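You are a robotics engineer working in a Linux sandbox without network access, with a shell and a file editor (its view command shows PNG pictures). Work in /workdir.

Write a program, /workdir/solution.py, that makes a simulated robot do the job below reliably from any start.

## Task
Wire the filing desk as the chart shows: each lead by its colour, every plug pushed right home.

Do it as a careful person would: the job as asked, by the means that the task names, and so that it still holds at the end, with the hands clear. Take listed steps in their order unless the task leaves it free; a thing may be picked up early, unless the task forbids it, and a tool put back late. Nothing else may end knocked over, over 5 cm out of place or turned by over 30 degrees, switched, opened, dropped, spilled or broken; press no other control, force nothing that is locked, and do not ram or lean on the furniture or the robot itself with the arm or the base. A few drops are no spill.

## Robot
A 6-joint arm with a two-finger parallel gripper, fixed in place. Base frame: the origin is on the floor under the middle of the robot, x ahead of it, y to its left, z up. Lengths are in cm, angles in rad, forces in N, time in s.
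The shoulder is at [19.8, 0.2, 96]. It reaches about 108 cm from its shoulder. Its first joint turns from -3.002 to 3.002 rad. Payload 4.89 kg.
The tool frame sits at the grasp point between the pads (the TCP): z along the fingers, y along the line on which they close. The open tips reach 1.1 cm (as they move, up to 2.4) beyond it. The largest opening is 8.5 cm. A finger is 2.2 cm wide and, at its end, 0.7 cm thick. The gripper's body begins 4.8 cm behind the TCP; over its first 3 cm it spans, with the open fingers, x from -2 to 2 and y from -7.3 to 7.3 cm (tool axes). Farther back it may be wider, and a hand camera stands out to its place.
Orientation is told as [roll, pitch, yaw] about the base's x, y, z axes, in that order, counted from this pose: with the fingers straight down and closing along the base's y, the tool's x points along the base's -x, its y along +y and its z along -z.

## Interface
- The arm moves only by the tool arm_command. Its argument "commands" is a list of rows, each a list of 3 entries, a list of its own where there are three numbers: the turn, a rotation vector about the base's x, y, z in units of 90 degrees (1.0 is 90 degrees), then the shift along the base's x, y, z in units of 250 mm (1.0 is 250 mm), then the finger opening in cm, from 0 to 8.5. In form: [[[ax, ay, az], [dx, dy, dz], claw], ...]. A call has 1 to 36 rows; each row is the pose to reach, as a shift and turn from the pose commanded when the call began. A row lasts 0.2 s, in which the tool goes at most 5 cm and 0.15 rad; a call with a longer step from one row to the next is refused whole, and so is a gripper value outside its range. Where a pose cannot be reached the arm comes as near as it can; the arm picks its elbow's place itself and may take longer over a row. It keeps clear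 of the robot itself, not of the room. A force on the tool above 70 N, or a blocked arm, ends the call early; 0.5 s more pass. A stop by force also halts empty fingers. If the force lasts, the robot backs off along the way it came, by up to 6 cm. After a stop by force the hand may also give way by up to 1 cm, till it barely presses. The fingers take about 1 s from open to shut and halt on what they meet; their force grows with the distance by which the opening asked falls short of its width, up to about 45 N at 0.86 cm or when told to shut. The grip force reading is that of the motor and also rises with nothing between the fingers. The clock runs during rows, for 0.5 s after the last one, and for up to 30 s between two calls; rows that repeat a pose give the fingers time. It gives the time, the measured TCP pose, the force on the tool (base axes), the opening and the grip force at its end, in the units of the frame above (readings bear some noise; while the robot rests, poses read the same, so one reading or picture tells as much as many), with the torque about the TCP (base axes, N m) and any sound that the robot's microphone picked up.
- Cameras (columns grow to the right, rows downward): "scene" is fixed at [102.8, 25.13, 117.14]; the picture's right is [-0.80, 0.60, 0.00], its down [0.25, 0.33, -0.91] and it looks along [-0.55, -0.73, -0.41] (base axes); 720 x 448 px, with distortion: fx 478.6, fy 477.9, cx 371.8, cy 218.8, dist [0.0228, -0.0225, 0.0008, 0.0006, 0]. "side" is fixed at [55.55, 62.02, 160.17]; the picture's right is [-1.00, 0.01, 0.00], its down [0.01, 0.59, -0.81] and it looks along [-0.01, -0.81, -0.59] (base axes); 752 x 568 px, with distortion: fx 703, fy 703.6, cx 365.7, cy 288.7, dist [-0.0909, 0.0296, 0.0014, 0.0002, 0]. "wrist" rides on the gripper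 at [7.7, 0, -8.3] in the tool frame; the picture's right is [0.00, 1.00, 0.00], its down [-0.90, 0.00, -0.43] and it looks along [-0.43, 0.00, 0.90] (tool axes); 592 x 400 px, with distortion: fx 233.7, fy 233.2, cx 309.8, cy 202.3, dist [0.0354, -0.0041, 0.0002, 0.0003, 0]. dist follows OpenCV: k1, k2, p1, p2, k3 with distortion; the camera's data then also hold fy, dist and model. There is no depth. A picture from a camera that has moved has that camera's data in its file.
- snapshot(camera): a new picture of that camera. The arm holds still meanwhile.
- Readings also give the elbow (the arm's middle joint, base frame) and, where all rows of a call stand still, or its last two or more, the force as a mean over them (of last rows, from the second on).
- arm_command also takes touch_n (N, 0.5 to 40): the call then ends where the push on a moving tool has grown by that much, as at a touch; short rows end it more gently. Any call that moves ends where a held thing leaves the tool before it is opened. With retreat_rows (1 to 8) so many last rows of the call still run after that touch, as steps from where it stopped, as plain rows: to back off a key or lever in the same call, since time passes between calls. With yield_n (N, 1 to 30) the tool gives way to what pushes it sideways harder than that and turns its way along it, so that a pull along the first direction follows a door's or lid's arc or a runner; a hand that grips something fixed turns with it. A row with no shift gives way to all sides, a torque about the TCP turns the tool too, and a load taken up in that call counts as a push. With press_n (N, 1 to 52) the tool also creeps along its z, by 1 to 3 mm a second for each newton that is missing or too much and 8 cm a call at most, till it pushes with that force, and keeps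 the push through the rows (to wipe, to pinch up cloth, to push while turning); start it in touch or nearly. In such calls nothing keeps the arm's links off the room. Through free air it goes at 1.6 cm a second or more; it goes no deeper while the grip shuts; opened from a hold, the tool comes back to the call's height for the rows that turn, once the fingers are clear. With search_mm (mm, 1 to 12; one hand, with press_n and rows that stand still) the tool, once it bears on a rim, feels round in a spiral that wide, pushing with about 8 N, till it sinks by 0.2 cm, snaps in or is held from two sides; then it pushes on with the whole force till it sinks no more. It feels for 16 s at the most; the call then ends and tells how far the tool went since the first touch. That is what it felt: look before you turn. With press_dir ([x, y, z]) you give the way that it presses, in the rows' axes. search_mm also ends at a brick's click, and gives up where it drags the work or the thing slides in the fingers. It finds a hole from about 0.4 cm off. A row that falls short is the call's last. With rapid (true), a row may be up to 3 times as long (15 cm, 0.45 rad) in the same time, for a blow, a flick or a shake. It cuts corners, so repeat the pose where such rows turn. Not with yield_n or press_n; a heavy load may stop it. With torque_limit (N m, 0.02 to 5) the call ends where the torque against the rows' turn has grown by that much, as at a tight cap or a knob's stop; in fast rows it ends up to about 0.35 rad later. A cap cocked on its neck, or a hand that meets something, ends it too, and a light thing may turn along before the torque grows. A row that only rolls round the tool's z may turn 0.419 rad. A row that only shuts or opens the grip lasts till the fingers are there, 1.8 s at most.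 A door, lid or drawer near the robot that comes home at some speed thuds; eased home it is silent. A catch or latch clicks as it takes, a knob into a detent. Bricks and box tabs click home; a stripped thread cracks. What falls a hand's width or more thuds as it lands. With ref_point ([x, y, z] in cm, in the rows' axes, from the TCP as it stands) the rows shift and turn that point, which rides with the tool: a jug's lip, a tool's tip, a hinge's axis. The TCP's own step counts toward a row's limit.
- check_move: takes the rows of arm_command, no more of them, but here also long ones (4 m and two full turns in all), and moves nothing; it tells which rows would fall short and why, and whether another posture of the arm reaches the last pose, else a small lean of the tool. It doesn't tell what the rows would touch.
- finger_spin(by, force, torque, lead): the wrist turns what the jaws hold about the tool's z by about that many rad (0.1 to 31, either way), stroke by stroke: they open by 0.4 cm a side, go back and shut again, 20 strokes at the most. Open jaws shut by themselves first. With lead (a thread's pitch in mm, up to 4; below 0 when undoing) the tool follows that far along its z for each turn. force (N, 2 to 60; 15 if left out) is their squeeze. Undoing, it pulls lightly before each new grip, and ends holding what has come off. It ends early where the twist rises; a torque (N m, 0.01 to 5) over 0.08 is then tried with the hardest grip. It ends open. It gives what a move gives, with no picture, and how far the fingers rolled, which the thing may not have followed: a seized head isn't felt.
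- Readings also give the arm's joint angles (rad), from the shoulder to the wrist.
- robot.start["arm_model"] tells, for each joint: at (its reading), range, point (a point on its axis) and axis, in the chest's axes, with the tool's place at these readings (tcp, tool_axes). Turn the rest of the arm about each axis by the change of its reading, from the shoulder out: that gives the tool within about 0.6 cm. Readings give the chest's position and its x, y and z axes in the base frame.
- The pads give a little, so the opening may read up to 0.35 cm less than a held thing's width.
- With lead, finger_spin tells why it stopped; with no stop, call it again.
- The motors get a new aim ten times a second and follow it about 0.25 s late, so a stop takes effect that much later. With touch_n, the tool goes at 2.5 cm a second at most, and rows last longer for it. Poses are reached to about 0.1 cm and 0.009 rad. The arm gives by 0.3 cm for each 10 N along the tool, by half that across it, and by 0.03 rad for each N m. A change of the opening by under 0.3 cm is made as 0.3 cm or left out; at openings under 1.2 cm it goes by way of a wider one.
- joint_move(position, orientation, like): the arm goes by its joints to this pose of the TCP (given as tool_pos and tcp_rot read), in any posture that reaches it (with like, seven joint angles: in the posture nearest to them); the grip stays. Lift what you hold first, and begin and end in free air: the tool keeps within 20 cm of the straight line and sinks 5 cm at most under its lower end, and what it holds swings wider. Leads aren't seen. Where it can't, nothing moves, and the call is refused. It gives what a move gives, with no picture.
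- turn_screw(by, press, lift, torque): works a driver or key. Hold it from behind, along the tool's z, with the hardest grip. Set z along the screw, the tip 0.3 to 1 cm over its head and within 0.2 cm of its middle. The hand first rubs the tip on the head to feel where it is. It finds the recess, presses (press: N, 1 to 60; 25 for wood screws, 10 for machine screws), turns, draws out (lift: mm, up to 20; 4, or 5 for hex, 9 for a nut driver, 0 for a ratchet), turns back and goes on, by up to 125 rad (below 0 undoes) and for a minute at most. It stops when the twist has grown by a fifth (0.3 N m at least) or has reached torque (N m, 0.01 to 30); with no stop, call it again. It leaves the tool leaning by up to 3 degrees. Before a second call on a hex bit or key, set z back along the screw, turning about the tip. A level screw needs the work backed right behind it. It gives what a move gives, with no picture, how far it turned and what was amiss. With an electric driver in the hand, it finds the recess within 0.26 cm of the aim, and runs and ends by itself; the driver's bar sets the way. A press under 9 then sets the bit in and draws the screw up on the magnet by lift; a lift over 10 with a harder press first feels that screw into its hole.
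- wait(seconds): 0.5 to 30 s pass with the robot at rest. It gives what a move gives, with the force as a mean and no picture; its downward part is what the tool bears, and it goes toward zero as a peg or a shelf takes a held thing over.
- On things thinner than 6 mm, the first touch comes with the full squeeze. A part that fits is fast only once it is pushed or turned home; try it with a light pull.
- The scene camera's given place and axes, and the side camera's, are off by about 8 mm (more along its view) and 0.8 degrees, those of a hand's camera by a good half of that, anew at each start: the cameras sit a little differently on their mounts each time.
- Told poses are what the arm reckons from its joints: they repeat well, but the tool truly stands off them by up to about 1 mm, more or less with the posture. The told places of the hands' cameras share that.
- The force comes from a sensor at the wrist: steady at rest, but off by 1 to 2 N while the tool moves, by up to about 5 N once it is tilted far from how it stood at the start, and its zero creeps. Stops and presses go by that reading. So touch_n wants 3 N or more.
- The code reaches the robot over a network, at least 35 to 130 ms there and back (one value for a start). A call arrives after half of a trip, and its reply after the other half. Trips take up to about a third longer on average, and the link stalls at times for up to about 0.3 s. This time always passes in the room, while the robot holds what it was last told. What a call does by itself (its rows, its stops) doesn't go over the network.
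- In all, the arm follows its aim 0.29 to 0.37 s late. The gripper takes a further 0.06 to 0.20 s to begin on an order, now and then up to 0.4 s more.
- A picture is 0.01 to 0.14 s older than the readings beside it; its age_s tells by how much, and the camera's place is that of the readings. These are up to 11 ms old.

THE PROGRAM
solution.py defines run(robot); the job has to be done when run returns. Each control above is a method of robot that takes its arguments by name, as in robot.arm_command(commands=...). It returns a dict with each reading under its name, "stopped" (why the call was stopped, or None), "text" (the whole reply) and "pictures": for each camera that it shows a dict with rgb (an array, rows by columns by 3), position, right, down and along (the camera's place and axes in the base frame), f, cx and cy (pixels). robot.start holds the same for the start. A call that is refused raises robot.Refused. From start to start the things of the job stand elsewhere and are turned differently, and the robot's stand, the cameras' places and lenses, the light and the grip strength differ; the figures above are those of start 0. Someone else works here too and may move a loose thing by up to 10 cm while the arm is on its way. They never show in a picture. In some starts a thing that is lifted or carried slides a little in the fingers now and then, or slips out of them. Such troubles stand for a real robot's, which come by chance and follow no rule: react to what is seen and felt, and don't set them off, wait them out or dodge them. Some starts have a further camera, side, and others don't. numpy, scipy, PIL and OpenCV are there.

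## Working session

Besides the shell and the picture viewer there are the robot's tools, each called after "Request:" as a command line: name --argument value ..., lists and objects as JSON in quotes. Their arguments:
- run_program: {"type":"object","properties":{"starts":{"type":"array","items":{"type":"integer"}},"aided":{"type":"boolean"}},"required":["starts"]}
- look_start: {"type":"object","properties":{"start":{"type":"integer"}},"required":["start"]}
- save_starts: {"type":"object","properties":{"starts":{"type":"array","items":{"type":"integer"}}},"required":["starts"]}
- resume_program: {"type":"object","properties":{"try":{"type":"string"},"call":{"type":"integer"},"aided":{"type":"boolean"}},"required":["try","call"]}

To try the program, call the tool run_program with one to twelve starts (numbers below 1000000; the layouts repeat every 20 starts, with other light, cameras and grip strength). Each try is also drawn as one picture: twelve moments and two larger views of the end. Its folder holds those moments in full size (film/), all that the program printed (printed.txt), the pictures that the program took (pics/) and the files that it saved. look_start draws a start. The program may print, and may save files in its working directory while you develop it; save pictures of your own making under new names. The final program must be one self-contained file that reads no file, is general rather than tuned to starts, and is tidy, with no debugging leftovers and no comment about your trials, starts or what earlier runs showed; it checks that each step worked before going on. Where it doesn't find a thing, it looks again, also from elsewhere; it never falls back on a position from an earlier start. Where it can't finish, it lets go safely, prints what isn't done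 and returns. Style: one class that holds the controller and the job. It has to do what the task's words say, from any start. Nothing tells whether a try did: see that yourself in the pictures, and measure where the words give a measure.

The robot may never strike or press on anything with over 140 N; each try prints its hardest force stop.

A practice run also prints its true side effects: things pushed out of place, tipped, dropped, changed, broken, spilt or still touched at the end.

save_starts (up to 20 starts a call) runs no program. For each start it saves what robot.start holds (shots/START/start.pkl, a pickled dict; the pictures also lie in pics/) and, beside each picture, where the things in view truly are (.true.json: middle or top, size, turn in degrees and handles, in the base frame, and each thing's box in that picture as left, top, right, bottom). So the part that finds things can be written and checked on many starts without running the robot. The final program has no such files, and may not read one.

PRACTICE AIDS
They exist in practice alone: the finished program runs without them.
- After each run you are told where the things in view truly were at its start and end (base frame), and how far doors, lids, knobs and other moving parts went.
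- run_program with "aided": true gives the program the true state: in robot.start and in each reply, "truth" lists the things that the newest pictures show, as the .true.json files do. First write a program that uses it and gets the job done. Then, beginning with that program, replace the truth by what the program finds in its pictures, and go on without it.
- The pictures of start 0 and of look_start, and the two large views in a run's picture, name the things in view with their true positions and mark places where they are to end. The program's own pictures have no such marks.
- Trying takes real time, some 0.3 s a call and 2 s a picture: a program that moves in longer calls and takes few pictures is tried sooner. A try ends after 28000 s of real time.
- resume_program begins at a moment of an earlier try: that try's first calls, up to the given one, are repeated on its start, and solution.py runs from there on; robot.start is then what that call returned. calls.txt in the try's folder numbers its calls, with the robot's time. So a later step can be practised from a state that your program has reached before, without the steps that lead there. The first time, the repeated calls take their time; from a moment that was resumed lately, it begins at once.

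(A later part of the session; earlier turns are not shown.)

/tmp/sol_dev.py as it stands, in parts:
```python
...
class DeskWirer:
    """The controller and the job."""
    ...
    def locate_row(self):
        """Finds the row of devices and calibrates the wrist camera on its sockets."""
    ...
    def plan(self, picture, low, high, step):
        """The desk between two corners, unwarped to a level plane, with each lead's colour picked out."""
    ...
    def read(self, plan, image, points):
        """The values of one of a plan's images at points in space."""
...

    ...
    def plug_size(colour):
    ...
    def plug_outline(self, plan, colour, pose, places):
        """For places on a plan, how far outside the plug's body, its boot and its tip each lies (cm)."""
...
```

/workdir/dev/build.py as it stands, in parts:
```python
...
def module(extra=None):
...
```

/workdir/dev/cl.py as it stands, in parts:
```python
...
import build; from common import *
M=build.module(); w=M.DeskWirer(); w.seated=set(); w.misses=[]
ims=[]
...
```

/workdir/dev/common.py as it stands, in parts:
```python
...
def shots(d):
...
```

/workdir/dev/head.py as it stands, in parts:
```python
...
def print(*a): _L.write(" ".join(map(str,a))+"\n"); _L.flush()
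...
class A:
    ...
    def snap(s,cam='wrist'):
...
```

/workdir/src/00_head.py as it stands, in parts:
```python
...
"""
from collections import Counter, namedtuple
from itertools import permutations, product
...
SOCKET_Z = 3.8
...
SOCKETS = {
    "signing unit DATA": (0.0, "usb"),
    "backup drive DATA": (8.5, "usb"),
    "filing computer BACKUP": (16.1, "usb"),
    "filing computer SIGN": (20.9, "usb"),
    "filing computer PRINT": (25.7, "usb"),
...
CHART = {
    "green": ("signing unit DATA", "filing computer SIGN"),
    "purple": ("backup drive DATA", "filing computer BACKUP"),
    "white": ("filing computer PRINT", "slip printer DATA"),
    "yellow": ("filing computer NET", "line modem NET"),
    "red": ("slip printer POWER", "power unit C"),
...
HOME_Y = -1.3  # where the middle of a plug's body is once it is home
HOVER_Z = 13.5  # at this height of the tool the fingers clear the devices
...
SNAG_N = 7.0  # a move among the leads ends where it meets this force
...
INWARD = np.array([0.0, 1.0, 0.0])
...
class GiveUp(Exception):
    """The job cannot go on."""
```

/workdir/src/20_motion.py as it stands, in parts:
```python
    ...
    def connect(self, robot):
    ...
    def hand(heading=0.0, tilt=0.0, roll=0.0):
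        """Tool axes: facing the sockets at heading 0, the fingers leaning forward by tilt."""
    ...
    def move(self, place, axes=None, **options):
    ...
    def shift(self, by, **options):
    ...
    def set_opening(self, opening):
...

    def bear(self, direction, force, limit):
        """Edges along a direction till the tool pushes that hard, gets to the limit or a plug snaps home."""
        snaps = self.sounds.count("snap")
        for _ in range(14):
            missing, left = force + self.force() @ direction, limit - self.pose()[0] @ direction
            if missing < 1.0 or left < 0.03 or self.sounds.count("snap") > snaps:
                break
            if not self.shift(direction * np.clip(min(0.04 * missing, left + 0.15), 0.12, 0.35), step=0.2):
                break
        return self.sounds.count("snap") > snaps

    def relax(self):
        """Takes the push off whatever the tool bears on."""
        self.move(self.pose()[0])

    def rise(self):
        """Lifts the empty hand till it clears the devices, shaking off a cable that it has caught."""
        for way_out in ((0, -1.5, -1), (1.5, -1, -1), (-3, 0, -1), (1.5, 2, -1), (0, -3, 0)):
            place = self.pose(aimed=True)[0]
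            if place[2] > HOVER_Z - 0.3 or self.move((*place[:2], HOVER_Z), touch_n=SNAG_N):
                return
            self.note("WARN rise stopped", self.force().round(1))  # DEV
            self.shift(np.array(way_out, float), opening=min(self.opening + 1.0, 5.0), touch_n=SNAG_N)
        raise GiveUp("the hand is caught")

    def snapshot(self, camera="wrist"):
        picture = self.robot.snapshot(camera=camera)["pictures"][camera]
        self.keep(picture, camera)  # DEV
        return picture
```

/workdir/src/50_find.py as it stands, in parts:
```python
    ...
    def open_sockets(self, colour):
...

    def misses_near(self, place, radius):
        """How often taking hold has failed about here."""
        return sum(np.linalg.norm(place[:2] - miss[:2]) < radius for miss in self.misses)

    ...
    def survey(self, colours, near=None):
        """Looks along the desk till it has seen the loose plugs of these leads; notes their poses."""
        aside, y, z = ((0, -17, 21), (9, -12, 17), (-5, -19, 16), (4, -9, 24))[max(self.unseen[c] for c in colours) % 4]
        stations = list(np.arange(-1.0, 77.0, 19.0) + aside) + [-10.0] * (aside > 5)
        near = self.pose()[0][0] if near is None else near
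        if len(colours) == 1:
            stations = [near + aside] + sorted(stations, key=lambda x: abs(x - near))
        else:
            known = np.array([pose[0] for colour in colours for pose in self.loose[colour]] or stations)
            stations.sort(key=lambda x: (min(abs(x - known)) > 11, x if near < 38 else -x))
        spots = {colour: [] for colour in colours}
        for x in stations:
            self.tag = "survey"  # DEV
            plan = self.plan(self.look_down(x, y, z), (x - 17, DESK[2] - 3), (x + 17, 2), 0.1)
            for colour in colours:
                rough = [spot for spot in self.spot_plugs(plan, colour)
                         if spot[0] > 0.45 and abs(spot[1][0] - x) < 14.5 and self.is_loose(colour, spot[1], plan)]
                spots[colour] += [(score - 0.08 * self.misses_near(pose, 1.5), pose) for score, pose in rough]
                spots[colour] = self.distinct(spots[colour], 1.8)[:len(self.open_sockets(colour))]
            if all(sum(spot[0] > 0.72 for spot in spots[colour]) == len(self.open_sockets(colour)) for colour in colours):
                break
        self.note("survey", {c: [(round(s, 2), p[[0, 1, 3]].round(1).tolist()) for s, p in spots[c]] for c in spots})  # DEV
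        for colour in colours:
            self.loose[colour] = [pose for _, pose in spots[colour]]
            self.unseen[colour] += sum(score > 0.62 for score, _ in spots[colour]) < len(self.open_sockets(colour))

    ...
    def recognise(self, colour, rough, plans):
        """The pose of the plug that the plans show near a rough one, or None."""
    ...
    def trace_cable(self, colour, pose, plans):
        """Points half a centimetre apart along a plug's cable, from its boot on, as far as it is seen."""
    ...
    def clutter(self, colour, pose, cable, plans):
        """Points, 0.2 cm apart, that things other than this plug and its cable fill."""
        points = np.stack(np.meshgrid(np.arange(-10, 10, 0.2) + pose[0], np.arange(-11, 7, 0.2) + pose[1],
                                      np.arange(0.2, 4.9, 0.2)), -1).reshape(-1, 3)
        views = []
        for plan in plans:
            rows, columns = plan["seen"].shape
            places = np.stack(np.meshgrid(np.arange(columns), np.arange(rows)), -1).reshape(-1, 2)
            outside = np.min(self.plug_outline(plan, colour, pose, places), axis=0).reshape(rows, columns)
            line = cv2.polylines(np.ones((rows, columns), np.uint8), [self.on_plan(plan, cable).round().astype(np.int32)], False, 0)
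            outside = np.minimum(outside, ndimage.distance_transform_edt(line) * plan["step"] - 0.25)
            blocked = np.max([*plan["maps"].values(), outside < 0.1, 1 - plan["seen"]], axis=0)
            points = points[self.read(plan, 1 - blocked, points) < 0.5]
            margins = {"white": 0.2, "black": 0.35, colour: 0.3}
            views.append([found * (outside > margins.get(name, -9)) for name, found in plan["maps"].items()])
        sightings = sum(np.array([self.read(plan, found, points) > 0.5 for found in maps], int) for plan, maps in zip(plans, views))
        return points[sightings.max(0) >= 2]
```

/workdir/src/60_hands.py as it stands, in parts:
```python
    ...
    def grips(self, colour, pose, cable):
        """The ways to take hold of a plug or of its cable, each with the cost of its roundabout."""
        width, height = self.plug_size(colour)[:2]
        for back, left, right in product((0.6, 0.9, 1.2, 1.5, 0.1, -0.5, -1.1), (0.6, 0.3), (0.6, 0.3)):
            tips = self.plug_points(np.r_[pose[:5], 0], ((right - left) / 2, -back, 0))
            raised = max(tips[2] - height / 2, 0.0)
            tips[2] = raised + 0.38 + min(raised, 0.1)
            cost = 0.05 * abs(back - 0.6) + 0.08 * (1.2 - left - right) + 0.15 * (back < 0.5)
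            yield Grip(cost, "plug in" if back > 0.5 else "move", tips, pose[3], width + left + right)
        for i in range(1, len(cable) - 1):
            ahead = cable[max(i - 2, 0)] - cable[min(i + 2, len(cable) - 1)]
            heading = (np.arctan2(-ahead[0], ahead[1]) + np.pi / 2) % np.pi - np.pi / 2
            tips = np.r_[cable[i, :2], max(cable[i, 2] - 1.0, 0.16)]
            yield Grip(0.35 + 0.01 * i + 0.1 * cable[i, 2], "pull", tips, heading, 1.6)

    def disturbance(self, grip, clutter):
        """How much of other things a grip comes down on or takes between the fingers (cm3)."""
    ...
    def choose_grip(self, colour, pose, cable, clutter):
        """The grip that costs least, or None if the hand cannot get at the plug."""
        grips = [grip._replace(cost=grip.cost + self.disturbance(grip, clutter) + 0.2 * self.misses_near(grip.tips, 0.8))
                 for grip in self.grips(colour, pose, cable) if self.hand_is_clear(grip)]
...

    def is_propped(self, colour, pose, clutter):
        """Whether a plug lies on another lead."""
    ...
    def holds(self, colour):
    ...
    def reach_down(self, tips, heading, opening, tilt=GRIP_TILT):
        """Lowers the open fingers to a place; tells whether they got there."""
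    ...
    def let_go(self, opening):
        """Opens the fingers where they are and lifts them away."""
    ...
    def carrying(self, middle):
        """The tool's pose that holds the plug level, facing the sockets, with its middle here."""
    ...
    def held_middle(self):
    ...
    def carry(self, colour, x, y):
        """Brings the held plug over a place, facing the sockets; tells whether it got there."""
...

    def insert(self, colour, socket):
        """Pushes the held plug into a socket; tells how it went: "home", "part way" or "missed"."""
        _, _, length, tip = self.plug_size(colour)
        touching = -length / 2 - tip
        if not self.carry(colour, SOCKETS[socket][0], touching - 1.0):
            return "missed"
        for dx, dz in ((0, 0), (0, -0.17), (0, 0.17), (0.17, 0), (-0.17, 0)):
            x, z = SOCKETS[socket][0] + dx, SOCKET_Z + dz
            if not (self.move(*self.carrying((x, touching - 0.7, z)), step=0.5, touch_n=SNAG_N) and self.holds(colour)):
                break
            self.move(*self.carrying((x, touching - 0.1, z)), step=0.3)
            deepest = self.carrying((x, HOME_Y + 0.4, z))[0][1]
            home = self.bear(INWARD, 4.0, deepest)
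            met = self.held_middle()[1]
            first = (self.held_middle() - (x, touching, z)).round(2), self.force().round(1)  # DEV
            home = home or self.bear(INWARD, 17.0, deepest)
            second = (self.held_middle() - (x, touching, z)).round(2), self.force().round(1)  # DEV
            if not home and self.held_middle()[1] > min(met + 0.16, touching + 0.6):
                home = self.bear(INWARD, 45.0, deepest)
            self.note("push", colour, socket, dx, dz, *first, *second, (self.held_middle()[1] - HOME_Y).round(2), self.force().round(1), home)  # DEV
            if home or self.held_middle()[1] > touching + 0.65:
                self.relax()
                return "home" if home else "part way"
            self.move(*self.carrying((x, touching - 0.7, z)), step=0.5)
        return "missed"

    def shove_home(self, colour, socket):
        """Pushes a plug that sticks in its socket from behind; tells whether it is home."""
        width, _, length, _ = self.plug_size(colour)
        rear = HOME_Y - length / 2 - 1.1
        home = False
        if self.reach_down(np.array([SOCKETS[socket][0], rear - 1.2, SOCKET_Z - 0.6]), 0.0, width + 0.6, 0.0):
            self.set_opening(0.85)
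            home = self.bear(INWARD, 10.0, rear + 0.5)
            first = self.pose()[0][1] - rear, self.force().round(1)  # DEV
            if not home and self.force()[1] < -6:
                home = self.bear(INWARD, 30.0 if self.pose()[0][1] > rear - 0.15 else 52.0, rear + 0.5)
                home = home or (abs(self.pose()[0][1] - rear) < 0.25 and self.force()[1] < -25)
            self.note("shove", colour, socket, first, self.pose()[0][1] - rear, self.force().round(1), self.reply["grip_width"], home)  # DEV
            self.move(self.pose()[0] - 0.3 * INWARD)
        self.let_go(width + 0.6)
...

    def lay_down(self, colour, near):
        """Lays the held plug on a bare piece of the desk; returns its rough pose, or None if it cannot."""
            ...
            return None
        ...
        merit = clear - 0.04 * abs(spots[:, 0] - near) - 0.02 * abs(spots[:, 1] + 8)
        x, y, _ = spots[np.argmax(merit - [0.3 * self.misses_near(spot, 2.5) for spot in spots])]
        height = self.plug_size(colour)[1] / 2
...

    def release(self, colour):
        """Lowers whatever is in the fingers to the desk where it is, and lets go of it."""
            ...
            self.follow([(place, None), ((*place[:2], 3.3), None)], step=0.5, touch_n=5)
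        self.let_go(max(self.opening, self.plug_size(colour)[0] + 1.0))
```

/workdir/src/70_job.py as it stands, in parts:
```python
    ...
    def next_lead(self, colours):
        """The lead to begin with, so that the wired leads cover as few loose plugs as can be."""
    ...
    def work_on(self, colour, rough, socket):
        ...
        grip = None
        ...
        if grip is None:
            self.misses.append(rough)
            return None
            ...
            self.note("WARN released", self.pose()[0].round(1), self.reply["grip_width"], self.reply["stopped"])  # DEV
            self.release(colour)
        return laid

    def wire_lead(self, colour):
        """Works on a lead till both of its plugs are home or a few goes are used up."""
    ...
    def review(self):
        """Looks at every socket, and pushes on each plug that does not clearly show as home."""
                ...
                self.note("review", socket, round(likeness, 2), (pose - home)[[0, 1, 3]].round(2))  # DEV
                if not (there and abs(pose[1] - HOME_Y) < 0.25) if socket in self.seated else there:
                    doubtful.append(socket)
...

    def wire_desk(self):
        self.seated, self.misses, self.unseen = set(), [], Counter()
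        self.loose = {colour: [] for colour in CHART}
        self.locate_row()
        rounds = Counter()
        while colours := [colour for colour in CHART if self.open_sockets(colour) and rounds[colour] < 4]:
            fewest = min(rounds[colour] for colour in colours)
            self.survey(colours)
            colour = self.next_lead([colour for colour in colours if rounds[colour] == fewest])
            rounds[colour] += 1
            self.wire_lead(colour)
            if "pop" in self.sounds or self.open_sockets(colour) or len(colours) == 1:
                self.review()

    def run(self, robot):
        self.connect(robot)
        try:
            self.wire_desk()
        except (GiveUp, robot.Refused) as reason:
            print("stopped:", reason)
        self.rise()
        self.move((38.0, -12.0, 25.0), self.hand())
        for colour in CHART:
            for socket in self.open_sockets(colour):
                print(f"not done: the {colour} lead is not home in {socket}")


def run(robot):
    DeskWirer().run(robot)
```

Request:
run_program --starts '[0,1,2,4]'

```text
start 0: the program ran to its end; ended at 819 s after 512 calls; force stops 0; side effects: none; picture: runs/016_start0/film.png
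truly, at the start (base frame, cm): green lead middle [61.6, -20.5, 72.8]; green plug middle [68.8, -27.0, 73.0], turned -151.0 degrees; green plug middle [63.2, -30.1, 73.1], turned -153.0 degrees; purple lead middle [78.9, -12.9, 72.8]; purple plug middle [83.9, -20.7, 73.0], turned -163.0 degrees; purple plug middle [79.1, -22.1, 73.0], turned -163.0 degrees; white lead middle [64.6, -30.6, 72.8]; white plug middle [71.5, -36.9, 73.0], turned -150.0 degrees; white plug middle [66.8, -39.7, 73.0], turned -150.0 degrees; yellow lead middle [22.5, -51.2, 72.1]; yellow plug middle [36.5, -53.2, 73.1], turned -137.0 degrees; yellow plug middle [23.3, -65.4, 73.1], turned -137.0 degrees; red lead middle [41.5, -47.9, 72.8]; red plug middle [48.8, -53.6, 73.1], turned -144.0 degrees; red plug middle [44.6, -56.7, 73.1], turned -144.0 degrees; black lead middle [51.7, -41.7, 72.8]
truly, at the end (base frame, cm): green lead middle [68.5, -32.1, 74.4]; green plug middle [80.9, -29.8, 76.3], turned -135.0 degrees; green plug middle [66.0, -44.5, 76.3], turned -136.0 degrees; purple lead middle [65.9, -32.6, 74.6]; purple plug middle [74.9, -35.8, 76.3], turned -135.0 degrees; purple plug middle [69.5, -41.2, 76.3], turned -135.0 degrees; white lead middle [51.3, -48.4, 74.5]; white plug middle [62.7, -48.0, 76.3], turned -135.0 degrees; white plug middle [50.9, -59.7, 76.3], turned -135.0 degrees; yellow lead middle [38.9, -60.9, 74.9]; yellow plug middle [56.0, -54.9, 76.3], turned -135.0 degrees; yellow plug middle [32.6, -78.4, 76.3], turned -136.0 degrees; red lead middle [36.3, -63.0, 74.4]; red plug middle [47.3, -63.4, 76.3], turned -135.0 degrees; red plug middle [36.8, -73.8, 76.3], turned -136.0 degrees; black lead middle [45.6, -54.2, 74.5]

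start 1: the program ran to its end; ended at 816 s after 540 calls; force stops 0; side effects: none; picture: runs/016_start1/film.png
truly, at the start (base frame, cm): green lead middle [37.4, 43.8, 72.9]; green plug middle [40.0, 53.2, 73.0], turned -35.0 degrees; green plug middle [45.4, 49.4, 73.1], turned -35.0 degrees; purple lead middle [39.6, 57.2, 72.8]; purple plug middle [45.3, 64.1, 73.0], turned -49.0 degrees; purple plug middle [48.5, 60.3, 73.0], turned -49.0 degrees; white lead middle [45.0, 48.1, 72.8]; white plug middle [50.0, 56.1, 73.0], turned -49.0 degrees; white plug middle [53.6, 51.9, 73.0], turned -49.0 degrees; yellow lead middle [71.1, 18.5, 72.7]; yellow plug middle [74.7, 32.3, 73.1], turned -53.0 degrees; yellow plug middle [85.4, 17.8, 73.1], turned -53.0 degrees; red lead middle [44.3, 35.5, 72.9]; red plug middle [51.9, 40.8, 73.1], turned -72.0 degrees; red plug middle [53.6, 35.8, 73.1], turned -71.0 degrees; black lead middle [51.8, 38.3, 72.8]
truly, at the end (base frame, cm): green lead middle [42.5, 57.8, 74.9]; green plug middle [40.4, 70.2, 76.3], turned -45.0 degrees; green plug middle [55.2, 55.5, 76.3], turned -45.0 degrees; purple lead middle [42.5, 56.2, 74.4]; purple plug middle [46.4, 64.2, 76.3], turned -45.0 degrees; purple plug middle [51.8, 58.9, 76.3], turned -45.0 degrees; white lead middle [58.9, 40.8, 74.4]; white plug middle [58.6, 52.1, 76.3], turned -45.0 degrees; white plug middle [70.3, 40.3, 76.3], turned -46.0 degrees; yellow lead middle [71.7, 28.4, 74.0]; yellow plug middle [65.5, 45.4, 76.3], turned -44.0 degrees; yellow plug middle [88.9, 21.9, 76.3], turned -46.0 degrees; red lead middle [73.9, 25.5, 74.5]; red plug middle [73.9, 36.6, 76.4], turned -45.0 degrees; red plug middle [84.3, 26.2, 76.3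], turned -47.0 degrees; black lead middle [65.0, 34.9, 74.5]

start 2: the program ran to its end; ended at 891 s after 627 calls; force stops 0; side effects: none; picture: runs/016_start2/film.png
truly, at the start (base frame, cm): green lead middle [24.0, 77.2, 72.8]; green plug middle [27.1, 86.4, 73.0], turned -38.0 degrees; green plug middle [32.2, 82.4, 73.0], turned -38.0 degrees; purple lead middle [11.9, 89.5, 72.8]; purple plug middle [20.1, 93.8, 73.0], turned -78.0 degrees; purple plug middle [21.1, 88.9, 73.0], turned -78.0 degrees; white lead middle [33.5, 68.4, 72.8]; white plug middle [36.1, 77.5, 73.0], turned -33.0 degrees; white plug middle [40.7, 74.5, 73.0], turned -33.0 degrees; yellow lead middle [52.6, 31.9, 72.4]; yellow plug middle [49.8, 45.9, 73.1], turned -28.0 degrees; yellow plug middle [65.7, 37.4, 73.1], turned -28.0 degrees; red lead middle [46.4, 47.1, 72.8]; red plug middle [48.0, 56.0, 73.1], turned -23.0 degrees; red plug middle [52.8, 54.0, 73.1], turned -23.0 degrees; black lead middle [41.5, 59.4, 72.8]
truly, at the end (base frame, cm): green lead middle [28.6, 79.0, 74.5]; green plug middle [26.2, 91.5, 76.2], turned -45.0 degrees; green plug middle [41.0, 76.7, 76.3], turned -46.0 degrees; purple lead middle [29.0, 76.6, 74.7]; purple plug middle [32.2, 85.4, 76.3], turned -45.0 degrees; purple plug middle [37.6, 80.1, 76.3], turned -45.0 degrees; white lead middle [44.7, 61.9, 74.7]; white plug middle [44.4, 73.3, 76.3], turned -45.0 degrees; white plug middle [56.1, 61.6, 76.3], turned -47.0 degrees; yellow lead middle [57.3, 49.5, 75.0]; yellow plug middle [51.4, 66.7, 76.3], turned -45.0 degrees; yellow plug middle [74.8, 43.2, 76.3], turned -45.0 degrees; red lead middle [59.3, 47.1, 74.4]; red plug middle [59.9, 57.9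, 76.3], turned -45.0 degrees; red plug middle [70.2, 47.4, 76.3], turned -46.0 degrees; black lead middle [50.7, 56.1, 74.6]

start 4: the program ran to its end; ended at 880 s after 554 calls; force stops 0; side effects: none; picture: runs/016_start4/film.png
truly, at the start (base frame, cm): green lead middle [65.3, -13.8, 72.9]; green plug middle [75.0, -16.1, 73.0], turned -119.0 degrees; green plug middle [71.5, -20.7, 73.1], turned -117.0 degrees; purple lead middle [72.1, 0.2, 72.7]; purple plug middle [75.9, -8.3, 73.0], turned -172.0 degrees; purple plug middle [70.9, -9.0, 73.0], turned -172.0 degrees; white lead middle [69.1, -19.5, 72.8]; white plug middle [76.4, -25.5, 73.0], turned -149.0 degrees; white plug middle [71.6, -28.3, 73.0], turned -143.0 degrees; yellow lead middle [32.5, -44.5, 72.8]; yellow plug middle [47.1, -41.1, 73.2], turned -113.0 degrees; yellow plug middle [38.0, -56.9, 73.1], turned -114.0 degrees; red lead middle [44.1, -38.7, 72.8]; red plug middle [51.5, -44.1, 73.1], turned -144.0 degrees; red plug middle [47.5, -47.4, 73.1], turned -141.0 degrees; black lead middle [51.5, -30.9, 72.8]
truly, at the end (base frame, cm): green lead middle [72.0, -21.5, 74.4]; green plug middle [84.4, -19.2, 76.3], turned -134.0 degrees; green plug middle [69.6, -34.0, 76.3], turned -135.0 degrees; purple lead middle [69.3, -22.2, 74.5]; purple plug middle [78.4, -25.2, 76.3], turned -135.0 degrees; purple plug middle [73.0, -30.6, 76.3], turned -135.0 degrees; white lead middle [55.0, -37.4, 74.4]; white plug middle [66.2, -37.4, 76.3], turned -135.0 degrees; white plug middle [54.5, -48.9, 76.3], turned -140.0 degrees; yellow lead middle [42.4, -50.3, 74.9]; yellow plug middle [59.5, -44.3, 76.3], turned -135.0 degrees; yellow plug middle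 [36.1, -67.8, 76.3], turned -135.0 degrees; red lead middle [39.9, -52.4, 74.4]; red plug middle [50.8, -52.8, 76.3], turned -134.0 degrees; red plug middle [40.3, -63.2, 76.3], turned -136.0 degrees; black lead middle [49.9, -43.0, 74.7]
```

```bash
cd /workdir; cat runs/016_start*/printed.txt; python3 dev/lg.py 016_start0 016_start1 016_start2 016_start4
```

```text
== 016_start0
  ok: red red black black white white green green purple purple yellow yellow orange orange
 770.0 c478 review power unit A 0.3 [-0.05 -0.24 0. ]
 774.0 c482 review filing computer POWER 0.35 [0.04 0.07 -0.01]
 792.7 c496 shove black power unit A (-0.06530567144727373, ([0.2, -9.3, 0.4])) -0.008737134583411077 [-0.8 -29.8 5.4] 0.82 True
 811.5 c508 shove black filing computer POWER (-0.0757615450326945, ([0.9, -9.7, 1.3])) -0.033335142384804506 [1.3 -29.1 6. ] 0.94 True
end 819.3
== 016_start1
  ok: yellow yellow red red
 263.2 c185 close black 0.53 [36.9 -6.65 0.61 0.47 -0. 0.03]
 269.9 c188 pinched 0.27 0.45 [39.5 -12.27 0.16] 0.32
 281.6 c191 PLUG black power unit A False
  ok: black black white white green
 535.8 c351 close green 0.72 [29. -9.99 0.85 -1.44 -0.11 0.18]
 544.8 c355 gripped green 1.77 plug in 0.04 [28.41 -10.07 0.84] 2.9
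 557.2 c359 lay down green 20.9 -8.0 2.6
 575.5 c369 close green 0.67 [20.84 -8.01 0.64 -0.01 0.02 -0.06]
 587.2 c377 gripped green 1.68 plug in 0.0 [20.83 -8.61 0.53] 2.9
 603.4 c387 push 0 0 [0.01 -0.04 0.02] [0.7 -3.3 -0.3] [-0. 0.37 0.02] [0.9 -18.1 5.2] -0.04 [1.3 -17.7 4.6] True
 609.1 c390 PLUG green filing computer SIGN True
  ok: purple purple orange orange
end 815.7
== 016_start2
 43.2 c44 close red 0.66 [45.32 -9.02 0.59 0.38 0. -0.01]
 56.1 c52 gripped red 1.19 plug in 0.0 [45.54 -9.57 0.38] 2.4
 79.4 c62 push 0 0 [0. 0.1 0.04] [0.8 -4.5 0.5] [0. 0.6 0.04] [0.1 -14.6 3.1] -0.2 [0.1 -14.6 3.1] False
 89.6 c71 push 0 -0.17 [0.03 0.03 0.11] [-1.4 -3.3 2.7] [0.01 0.63 0.13] [-1.6 -14.5 5.5] -0.17 [-1.6 -14.5 5.5] False
 99.6 c80 push 0 0.17 [0.02 0.02 -0.08] [-1.1 -3.4 -1.7] [0.02 0.59 -0.08] [-1. -14.6 1.3] -0.21 [-1. -14.6 1.3] False
 109.7 c89 push 0.17 0 [-0.14 0.05 0.06] [-4.3 -3.6 2.2] [-0.13 0.59 0.09] [-2.8 -14.8 4.4] -0.21 [-2.8 -14.8 4.4] False
 119.6 c98 push -0.17 0 [0.17 0.09 0.07] [3.3 -3.4 1.1] [0.18 0.59 0.07] [1.7 -14.3 4.4] -0.21 [1.7 -14.3 4.4] False
 127.2 c102 lay down red 62.3 -8.0 2.6
 144.5 c113 close red 0.65 [62.3 -7.87 0.6 -0.17 0.01 0.01]
 157.3 c121 gripped red 1.19 plug in 0.0 [62.19 -8.46 0.38] 2.4
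 173.9 c131 push 0 0 [-0. 0.08 -0.01] [0.7 -4.7 0.5] [0.01 0.68 0. ] [-0.2 -13.9 2.2] -0.12 [-0.2 -13.9 2.2] True
 180.0 c134 PLUG red power unit C True
  ok: red black black white white green green purple purple
 666.3 c484 close yellow 0.65 [52.81 -15.12 0.61 -0.02 0.01 -0. ]
 678.4 c492 gripped yellow 1.47 plug in 0.0 [52.8 -15.72 0.38] 2.7
 704.5 c503 push 0 0 [-0.04 0.4 0.04] [0.4 -5.2 0.4] [-0.01 1.1 0.04] [0.4 -9.8 1.3] -0.2 [0.4 -9.8 1.3] False
 720.9 c514 shove yellow filing computer NET (-0.22619350060033394, ([-0.2, -11.1, 0.9])) -0.049415334707715086 [-0.8 -15.5 1.7] 0.8 True
 727.1 c517 PLUG yellow filing computer NET True
  ok: yellow orange orange
 878.5 c611 review power unit A 0.4 [-0.1 -0.05 0.02]
 878.5 c611 review power unit C 0.57 [-0.04 -0.22 -0.04]
end 891.2
== 016_start4
  ok: red red black black white white green
 384.2 c257 close green 0.7 [28.38 -8.92 1.02 -1.18 -0.19 0.32]
 393.4 c261 gripped green 2.01 move 0.2 [28.84 -8.74 0.86] 2.9
 393.4 c261 WARN released [28.6 -8.9 3.3] 2.01 None
 399.9 c263 PLUG green filing computer SIGN False
 407.8 c271 close green 0.71 [28.62 -9.1 0.92 -1.42 -0.15 0.26]
 417.6 c275 gripped green 1.77 plug in 0.02 [28.03 -9.19 0.94] 2.9
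 429.5 c279 lay down green 20.9 -8.0 2.6
 446.1 c289 close green 0.67 [20.88 -7.97 0.65 -0.08 0.03 0.04]
 458.5 c297 gripped green 1.67 plug in 0.0 [20.84 -8.57 0.55] 2.9
 474.5 c307 push 0 0 [-0. 0.08 -0. ] [-1.1 -5.2 0.9] [-0.02 0.78 0.03] [0.2 -14.1 3.2] -0.02 [0.2 -14.1 3.2] True
 480.4 c310 PLUG green filing computer SIGN True
  ok: purple purple
 597.2 c380 close yellow 0.63 [52.09 -8.78 0.79 -0.34 -0.1 -0.01]
 605.4 c384 gripped yellow 1.5 move 0.36 [52.45 -7.75 0.44] 2.7
 613.2 c386 WARN released [45. -9.4 7.5] 1.5 stopped in row 12: the force on the tool changed by as much as was asked; the commanded pose no
 621.8 c389 PLUG yellow filing computer NET False
 628.2 c397 close yellow 0.6 [45.11 -10.11 0.63 0.04 0. -0.01]
 635.2 c400 pinched 0.27 0.42 [45.23 -13.31 0.16] 0.04
 645.6 c403 PLUG yellow filing computer NET False
  ok: yellow
 703.7 c445 close yellow 0.67 [59.28 -7.63 0.65 -0.24 -0. -0.01]
 710.5 c448 pinched 0.24 0.51 [56.31 -15.76 0.16] -0.54
 721.7 c451 PLUG yellow line modem NET False
  ok: yellow orange orange
end 879.9
```

```bash
cd /workdir; grep -n "review" runs/016_start4/log.txt | cut -c1-100; grep -n "pressed" runs/016_start4/log.txt | cut -c1-120;  sed -n '/c380 close/,/c403 PLUG/p' runs/016_start4/log.txt | cut -c1-200; grep -h "push white" runs/016_start4/log.txt; python3 dev/cl.py 016_start4 257 380 397 445 > /dev/null
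```

```text
563: 868.0 c542 review line modem NET 0.61 [ 0.02 -0.03  0.  ]
564: 868.0 c542 review line modem POWER 0.58 [ 0.02 -0.05 -0.  ]
566: 869.7 c544 review power unit A 0.48 [-0.13 -0.09 -0.04]
567: 869.7 c544 review power unit B 0.61 [ 0.01 -0.    0.01]
568: 869.7 c544 review power unit C 0.59 [-0.04 -0.17 -0.02]
570: 871.6 c546 review slip printer DATA 0.64 [-0.12 -0.19 -0.09]
571: 871.6 c546 review slip printer POWER 0.59 [ 0.04 -0.05  0.01]
573: 873.5 c548 review filing computer PRINT 0.62 [ 0.01 -0.08  0.02]
574: 873.5 c548 review filing computer POWER 0.55 [0.05 0.02 0.02]
575: 873.5 c548 review filing computer NET 0.6 [ 0.05 -0.03  0.01]
577: 875.3 c550 review filing computer BACKUP 0.63 [0.02 0.   0.  ]
578: 875.3 c550 review filing computer SIGN 0.6 [ 0.07 -0.01 -0.01]
580: 877.2 c553 review signing unit DATA 0.62 [ 0.03 -0.04  0.02]
581: 877.2 c553 review backup drive DATA 0.59 [ 0.02 -0.03 -0.01]
31:  49.1 c49 pressed [ 2.86  1.19 18.2 ] [ 2.85 13.7 ] 2.86 0.6
61:  94.9 c76 pressed [ 2.78  1.19 17.2 ] [ 2.77 12.2 ] 2.78 0.6
98: 147.5 c113 pressed [ 2.81  1.19 17.3 ] [ 2.8 13.7] 2.81 0.4
129: 193.9 c141 pressed [ 2.77  1.19 17.9 ] [ 2.76 14.4 ] 2.76 1.1
164: 247.3 c175 pressed [ 3.1   1.67 16.8 ] [ 3.1 12.7] 3.1 1.2
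195: 298.1 c203 pressed [ 3.13  1.67 16.9 ] [ 3.12 13.6 ] 3.13 0.6
229: 350.9 c236 pressed [ 2.73  1.73 17.1 ] [ 2.72 12.8 ] 2.72 0.9
294: 457.4 c296 pressed [ 2.93  1.73 16.3 ] [ 2.8 13.3] 2.81 1.3
328: 505.8 c328 pressed [ 2.86  1.73 16.8 ] [ 2.85 12.1 ] 2.85 1.1
360: 558.3 c357 pressed [ 2.81  1.73 16.7 ] [ 2.81 13.4 ] 2.81 0.7
428: 665.3 c421 pressed [ 2.82  1.5  16.8 ] [ 2.82 12.4 ] 2.82 0.6
476: 738.7 c465 pressed [ 2.76  1.53 16.3 ] [ 2.75 14.7 ] 2.76 0.8
511: 788.5 c496 pressed [ 2.75  1.19 17.5 ] [ 2.74 13.2 ] 2.75 0.2
543: 838.4 c525 pressed [ 2.79  1.19 17.9 ] [ 2.78 13.  ] 2.79 0.3
 597.2 c380 close yellow 0.63 [52.09 -8.78  0.79 -0.34 -0.1  -0.01] [np.float64(1.0), np.float64(0.97), np.float64(0.96)]
 597.2 c380 grips {'plug in': np.float64(1.04), 'move': np.float64(0.36), 'pull': np.float64(0.49)} 18
 599.6 c381    mv 5 [52.36 -8.02  8.  ] err [0.02 0.   0.04] [-0. -0.  0.] F [0.1 0.4 0.2] w 2.69 0.0   
 602.5 c382    mv 11 [52.36 -8.02  2.84] err [ 0.03  0.01 -0.05] [-0. -0.  0.] F [0.3 1.1 0.7] w 2.69 0.0   {'touch_n': 5}
 604.1 c383    mv 1 [52.37 -8.01  2.81] err [ 0.01 -0.   -0.03] [ 0. -0.  0.] F [0.1 1.  0.5] w 1.5 16.6   
 605.4 c384    mv 1 [52.37 -8.01  2.8 ] err [ 0. -0. -0.] [-0. -0.  0.] F [0.1 1.  0.4] w 1.5 47.7   
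 605.4 c384 gripped yellow 1.5 move 0.36 [52.45 -7.75  0.44] 2.7
 608.7 c385    mv 13 [51.88 -9.43  7.5 ] err [-0.05  0.01 -0.05] [-0. -0.  0.] F [ 0.4  1.8 -1. ] w 1.5 48.1   {'touch_n': 10.0}
 613.2 c386    mv 24 [35.3  -7.18  7.5 ] err [ 9.73 -2.2   0.02] [ 0.002 -0.009 -0.004] F [ 2.7  2.  -0.2] w 1.5 47.4  stopped in row 12: the force on the tool changed by as much as was asked; the com
 613.2 c386 WARN released [45.  -9.4  7.5] 1.5 stopped in row 12: the force on the tool changed by as much as was asked; the commanded pose now lies on the row's line, as far along as the tool got
 615.9 c387    mv 10 [45.03 -9.38  3.3 ] err [ 0.05 -0.05  0.08] [-0.001  0.008 -0.001] F [1.3 1.1 1.2] w 1.5 47.8   {'touch_n': 5}
 617.0 c388    mv 1 [45.06 -9.41  3.34] err [ 0.02 -0.01 -0.07] [-0.     0.004 -0.001] F [0.2 0.7 0.5] w 2.48 0.2   
 621.8 c389    mv 3 [45.07 -9.41 13.5 ] err [-0.04 -0.02 -0.02] [-0.     0.002 -0.   ] F [0.1 0.5 0.5] w 2.48 0.0   {'touch_n': 7.0}
 621.8 c389 PLUG yellow filing computer NET False
 623.3 c390    mv 4 [52.  -9.3 21. ] err [-0.04 -0.01  0.05] [ 0.     0.006 -0.   ] F [-0.1  0.4  0.3] w 2.48 0.1   
 623.3 c391 survey {'yellow': [(np.float64(1.0), [45.1, -10.0, -0.0]), (np.float64(0.92), [59.4, -7.4, 0.4])]}
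 624.8 c392    mv 3 [53.1  -8.28 13.5 ] err [ 0.04 -0.   -0.01] [ 0.    -0.002  0.001] F [-0.1  0.6  0.3] w 2.48 0.1   
 626.6 c394    mv 5 [37.1  -8.28 13.5 ] err [-0.04  0.03 -0.05] [ 0.    -0.003  0.001] F [0.4 0.7 0.4] w 2.48 0.1   
 628.2 c396    mv 4 [45.1  -1.28 13.5 ] err [ 0.04 -0.04 -0.02] [-0.002 -0.002  0.001] F [-0.3 -0.   0.6] w 2.48 0.1   
 628.2 c397 close yellow 0.6 [ 45.11 -10.11   0.63   0.04   0.    -0.01] [np.float64(0.99), np.float64(0.97), np.float64(0.54), np.float64(0.99), np.float64(0.48)]
 628.2 c397 grips {'plug in': np.float64(0.51), 'move': np.float64(0.94), 'pull': np.float64(0.42)} 18
 630.5 c398    mv 5 [ 45.24 -13.6    8.  ] err [-0.   -0.01  0.03] [-0.003  0.002  0.003] F [0.1 0.8 0.8] w 1.56 0.0   
 633.7 c399    mv 11 [ 45.24 -13.6    2.55] err [-0.02 -0.02  0.02] [-0.003  0.002  0.003] F [-0.4  0.9  0.9] w 1.56 0.1  stopped in row 11: the force on the tool changed by as much as was asked; the 
 635.2 c400    mv 1 [ 45.22 -13.61   2.57] err [ 0. -0.  0.] [0. 0. 0.] F [-0.2  1.   0.4] w 0.27 48.1   
 635.2 c400 pinched 0.27 0.42 [ 45.23 -13.31   0.16] 0.04
 639.3 c401    mv 17 [ 45.38 -20.     2.77] err [-0.    0.02 -0.03] [-0.001  0.002  0.001] F [-0.1  0.7  0.6] w 0.27 47.8   {'touch_n': 7.0}
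 640.6 c402    mv 1 [ 45.38 -19.99   2.76] err [ 0.01  0.   -0.02] [-0.001  0.001  0.001] F [0.  0.7 0.8] w 1.56 0.0   
 645.6 c403    mv 3 [ 45.38 -19.99  13.5 ] err [-0.04  0.03  0.07] [ 0.001  0.001 -0.001] F [ 0.1  0.8 -0.1] w 1.56 0.0   {'touch_n': 7.0}
 645.6 c403 PLUG yellow filing computer NET False
 274.2 c185 push white slip printer DATA 0 0 [-0.02  0.13 -0.  ] [ 0.1 -4.8  1.4] [-0.03  0.66  0.  ] [ 1.  -7.9  1.8] -0.14 [ 1.  -7.9  1.8] True
 318.0 c213 push white filing computer PRINT 0 0 [-0.04  0.12 -0.02] [-0.2 -3.5  1.1] [-0.03  0.8  -0.  ] [  0.7 -10.6   1.5] 0.0 [  0.7 -10.6   1.5] True
```

View /workdir/view/a.jpg

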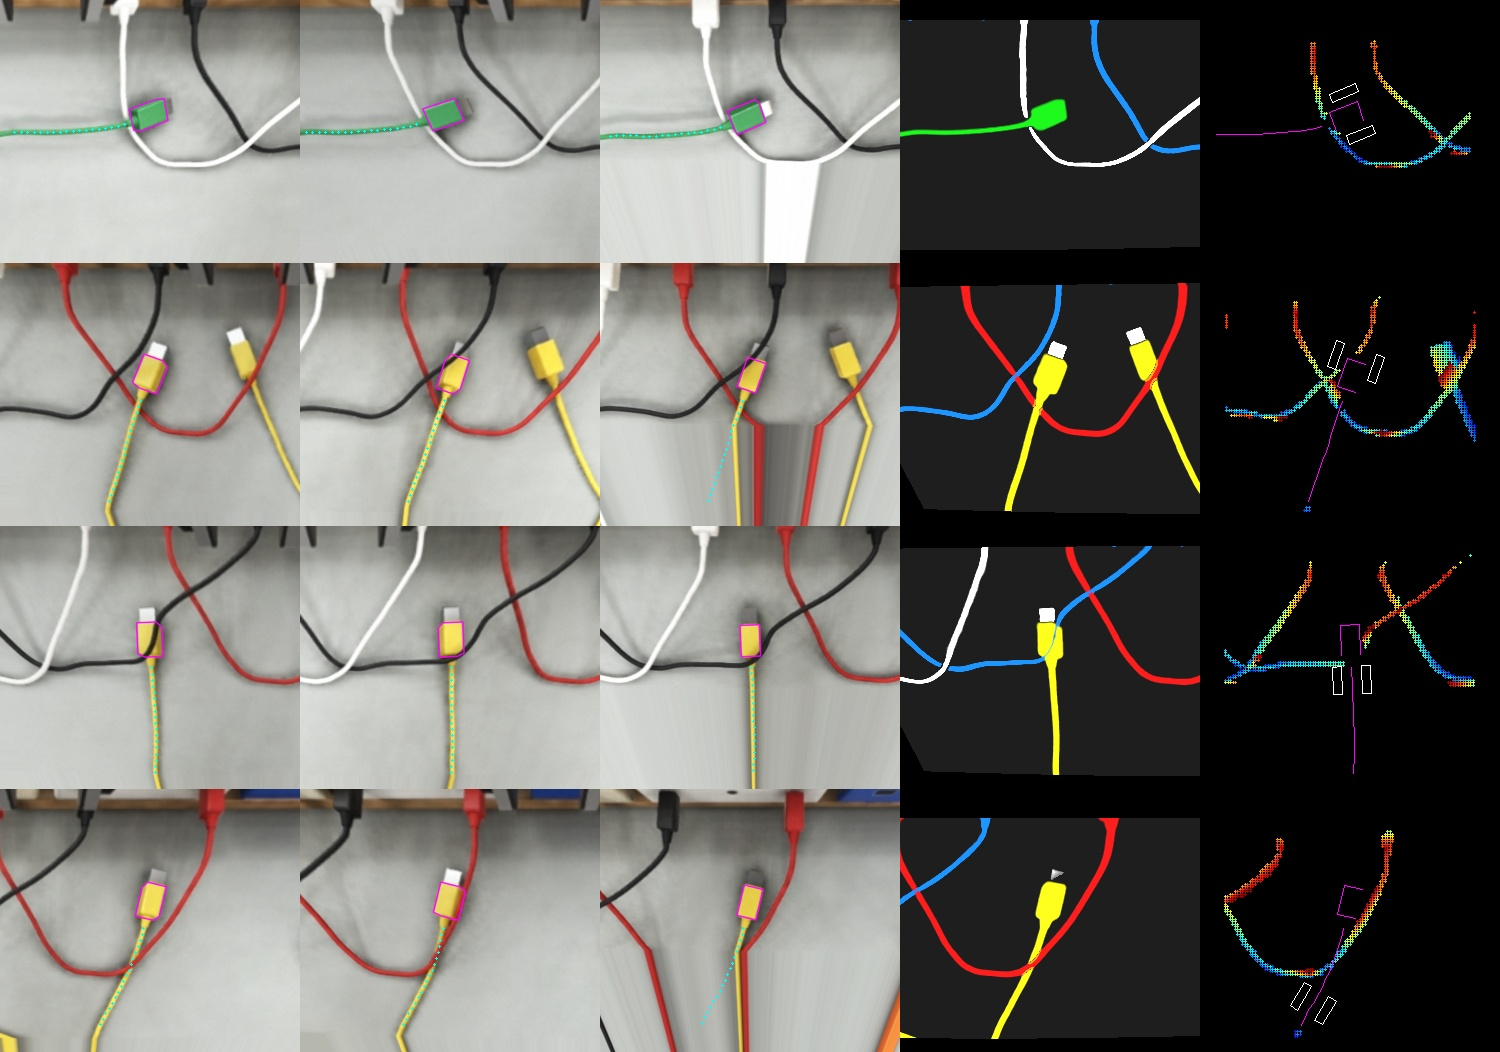

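```bash
cd /workdir
python3 - <<'E'
def sub(p,pairs):
    s=open(p).read()
    for a,b in pairs:
        assert a in s,(p,a)
        s=s.replace(a,b)
    open(p,'w').write(s)
def between(p,a,b,new):
    s=open(p).read(); i=s.index(a); j=s.index(b,i) if b else len(s); open(p,'w').write(s[:i]+new+s[j:])
between('src/20_motion.py','    def bear(','    def relax(','''    def bear(self, direction, force, limit):
        """Edges along a direction till the tool pushes that hard or gets to the limit; tells whether it does push."""
        for _ in range(14):
            missing, left = force + self.force() @ direction, limit - self.pose()[0] @ direction
            if missing < 1.0 or left < 0.03:
                break
            if not self.shift(direction * np.clip(min(0.04 * missing, left + 0.15), 0.12, 0.35), step=0.2):
                break
        return force + self.force() @ direction < 1.0

''')
between('src/20_motion.py','    def rise(','    def snapshot(','''    def rise(self):
        """Lifts the empty hand till it clears the devices, shaking off a cable that it has caught."""
        for attempt, way_out in enumerate(((0, -1.5, -1), (1.5, -1, -1), (-3, 0, -1), (1.5, 2, -1)) * 2):
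            place = self.pose(aimed=True)[0]
            if place[2] > HOVER_Z - 0.3 or self.move((*place[:2], HOVER_Z), touch_n=max(SNAG_N, 4.0 * attempt)):
                return
            self.note("WARN rise stopped", self.force().round(1))  # DEV
            self.shift(np.array(way_out, float), opening=min(self.opening + 1.0, 5.0), touch_n=SNAG_N)
        raise GiveUp("the hand is caught")

''')
between('src/60_hands.py','    def insert(','    def lay_down(','''    def insert(self, colour, socket):
        """Pushes the held plug into a socket; tells how it went: "home", "part way" or "missed"."""
        _, _, length, tip = self.plug_size(colour)
        touching = -length / 2 - tip
        if not self.carry(colour, SOCKETS[socket][0], touching - 1.0):
            return "missed"
        for dx, dz in ((0, 0), (0, -0.17), (0, 0.17), (0.17, 0), (-0.17, 0)):
            x, z = SOCKETS[socket][0] + dx, SOCKET_Z + dz
            if not (self.move(*self.carrying((x, touching - 0.7, z)), step=0.5, touch_n=SNAG_N) and self.holds(colour)):
                break
            earlier = len(self.sounds)
            self.move(*self.carrying((x, touching - 0.1, z)), step=0.3)
            deepest = self.carrying((x, HOME_Y + 0.4, z))[0][1]
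            self.bear(INWARD, 4.0, deepest)
            met = self.held_middle()[1]
            first = (self.held_middle() - (x, touching, z)).round(2), self.force().round(1)  # DEV
            self.bear(INWARD, 17.0, deepest)
            second = (self.held_middle() - (x, touching, z)).round(2), self.force().round(1)  # DEV
            home = False
            if self.held_middle()[1] > min(met + 0.16, touching + 0.6):
                for force in (25.0, 33.0, 41.0, 48.0):
                    snapped = "snap" in self.sounds[earlier:]
                    home = self.bear(INWARD, force, deepest) and snapped
                    if snapped:
                        break
            self.note("push", colour, socket, dx, dz, *first, *second, (self.held_middle()[1] - HOME_Y).round(2), self.force().round(1), home)  # DEV
            if home or self.held_middle()[1] > touching + 0.65:
                self.relax()
                return "home" if home else "part way"
            self.move(*self.carrying((x, touching - 0.7, z)), step=0.5)
        return "missed"

    def shove_home(self, colour, socket):
        """Pushes a plug that sticks in its socket from behind; tells whether it is home."""
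        width, _, length, _ = self.plug_size(colour)
        rear = HOME_Y - length / 2 - 1.1
        home = False
        if self.reach_down(np.array([SOCKETS[socket][0], rear - 1.2, SOCKET_Z - 0.6]), 0.0, width + 0.6, 0.0):
            self.set_opening(0.85)
            for force in (15.0, 32.0, 42.0, 52.0):
                firm = self.bear(INWARD, force, rear + 0.4)
                home = firm and force > 30 and self.pose()[0][1] > rear - 0.1
                if home or not firm:
                    break
            self.note("shove", colour, socket, round(self.pose()[0][1] - rear, 2), self.force().round(1), self.reply["grip_width"], home)  # DEV
            self.move(self.pose()[0] - 0.3 * INWARD)
        self.let_go(width + 0.6)
        return home

''')
sub('src/60_hands.py',[("self.disturbance(grip, clutter) + 0.2 * self.misses_near(grip.tips, 0.8))","1.5 * self.disturbance(grip, clutter)\n                               + 0.2 * self.misses_near(colour, grip.tips, 0.8))"),
  ("self.misses_near(spot, 2.5)","self.misses_near(colour, spot, 2.5)"),("0.15 * (back < 0.5)","0.2 * (back < 0.5)")])
sub('src/50_find.py',[("def misses_near(self, place, radius)","def misses_near(self, colour, place, radius)"),("for miss in self.misses)","for miss in self.misses[colour])"),
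  ("self.misses_near(pose, 1.5)","self.misses_near(colour, pose, 1.5)"),("How often taking hold has failed about here","How often taking hold of a lead has failed about here"),
  ("            outside = np.min(self.plug_outline(plan, colour, pose, places), axis=0).reshape(rows, columns)\n","            body, boot, metal = np.reshape(self.plug_outline(plan, colour, pose, places), (3, rows, columns))\n"),
  ("outside = np.minimum(outside, ndimage.distance_transform_edt(line) * plan[\"step\"] - 0.25)","outside = np.min([body, boot, metal, ndimage.distance_transform_edt(line) * plan[\"step\"] - 0.25], axis=0)"),
  ("""            margins = {"white": 0.2, "black": 0.35, colour: 0.3}
            views.append([found * (outside > margins.get(name, -9)) for name, found in plan["maps"].items()])
""","""            foreign = {"white": (outside if colour == "black" else metal) > 0.25, "black": metal > 0.25, colour: outside > 0.3}
            views.append([found * foreign.get(name, 1) for name, found in plan["maps"].items()])
""")])
sub('src/70_job.py',[("self.misses.append","self.misses[colour].append"),("abs(pose[1] - HOME_Y) < 0.25","abs(pose[1] - HOME_Y) < 0.13")])
between('src/70_job.py','    def wire_desk(','def run(robot)','''    def wire_desk(self):
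        rounds = Counter()
        while colours := [colour for colour in CHART if self.open_sockets(colour) and rounds[colour] < 4]:
            fewest = min(rounds[colour] for colour in colours)
            self.survey(colours)
            colour = self.next_lead([colour for colour in colours if rounds[colour] == fewest])
            rounds[colour] += 1
            self.wire_lead(colour)
            if "pop" in self.sounds or self.open_sockets(colour) or len(colours) == 1:
                self.review()

    def run(self, robot):
        self.connect(robot)
        self.seated, self.unseen = set(), Counter()
        self.loose, self.misses = defaultdict(list), defaultdict(list)
        try:
            self.locate_row()
            try:
                self.wire_desk()
            finally:
                self.release(2.7)
                self.move((38.0, -12.0, 25.0), self.hand())
        except (GiveUp, robot.Refused) as reason:
            print("stopped:", reason)
        for colour in CHART:
            for socket in self.open_sockets(colour):
                print(f"not done: the {colour} lead is not home in {socket}")


''')
sub('src/70_job.py',[("self.release(colour)","self.release(self.plug_size(colour)[0] + 1.0)")])
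sub('src/60_hands.py',[("def release(self, colour)","def release(self, opening)"),("self.let_go(max(self.opening, self.plug_size(colour)[0] + 1.0))","self.let_go(max(self.opening, opening))")])
sub('src/00_head.py',[("Counter, namedtuple","Counter, defaultdict, namedtuple")])
sub('dev/cl.py',[("w.misses=[]","w.misses=M.defaultdict(list)")])
E
cat > dev/v11.py <<'E'
import sys; sys.path.insert(0,'dev')
import build; from common import *
M=build.module(); w=M.DeskWirer(); w.verbose=False; w.misses=M.defaultdict(list)
for run in sys.argv[1:]:
  S=[r for r in shots('/workdir/runs/'+run) if r['tag'][:1]==('close',)]; out=[]
  for k in range(0,len(S)-2,3):
    rs=S[k:k+3]; _,colour,rough,w.seated=rs[0]['tag']; vw(w,rs[0])
    plans=[w.plan(r,rough[:2]-(12,12),rough[:2]+(12,9),0.08) for r in rs]
    pose=w.recognise(colour,rough,plans)
    if pose is None: out.append(f"{rs[-1]['call']}{colour[:2]}:none"); continue
    cable=w.trace_cable(colour,pose,plans); cl=w.clutter(colour,pose,cable,plans); g=w.choose_grip(colour,pose,cable,cl)
    out.append(f"{rs[-1]['call']}{colour[:2]}:"+('nogrip' if g is None else f"{g.purpose[:3]}{g.cost:.2f}{'P'*bool(w.is_propped(colour,pose,cl))}"))
  print(run,' '.join(out))
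E
python3 dev/v11.py 016_start0 016_start1 016_start2 016_start4; python3 dev/build.py
```

```text
016_start0 43re:plu0.00 71re:plu0.00 112bl:plu0.00 142bl:plu0.00 180wh:plu0.00 208wh:plu0.00 245gr:plu0.00 273gr:plu0.00 305pu:plu0.00 334pu:plu0.00 365ye:plu0.00 396ye:plu0.00 426or:plu0.00 455or:plu0.00
016_start1 46ye:plu0.00 80ye:plu0.00 116re:plu0.00 145re:plu0.00 185bl:pul0.46 203bl:plu0.00 231bl:plu0.00 263wh:plu0.00 291wh:plu0.00 324gr:plu0.00 351gr:plu0.17P 369gr:plu0.00 403pu:plu0.00 432pu:plu0.00 474or:plu0.00 505or:plu0.00
016_start2 44re:plu0.00 113re:plu0.00 142re:plu0.00 186bl:plu0.00 215bl:plu0.00 263wh:plu0.00 291wh:plu0.00 331gr:plu0.00 369gr:plu0.00 416pu:plu0.00 454pu:plu0.31 484ye:plu0.00 525ye:plu0.00 557or:plu0.00 585or:plu0.00
016_start4 43re:plu0.00 70re:plu0.00 106bl:plu0.00 135bl:plu0.00 169wh:plu0.00 196wh:plu0.00 230gr:plu0.00 257gr:mov0.26P 271gr:plu0.10P 289gr:plu0.00 322pu:plu0.00 351pu:plu0.00 380ye:pul0.49 397ye:pul0.42 415ye:plu0.00 445ye:pul0.51 459ye:plu0.00 490or:plu0.00 519or:plu0.00
```

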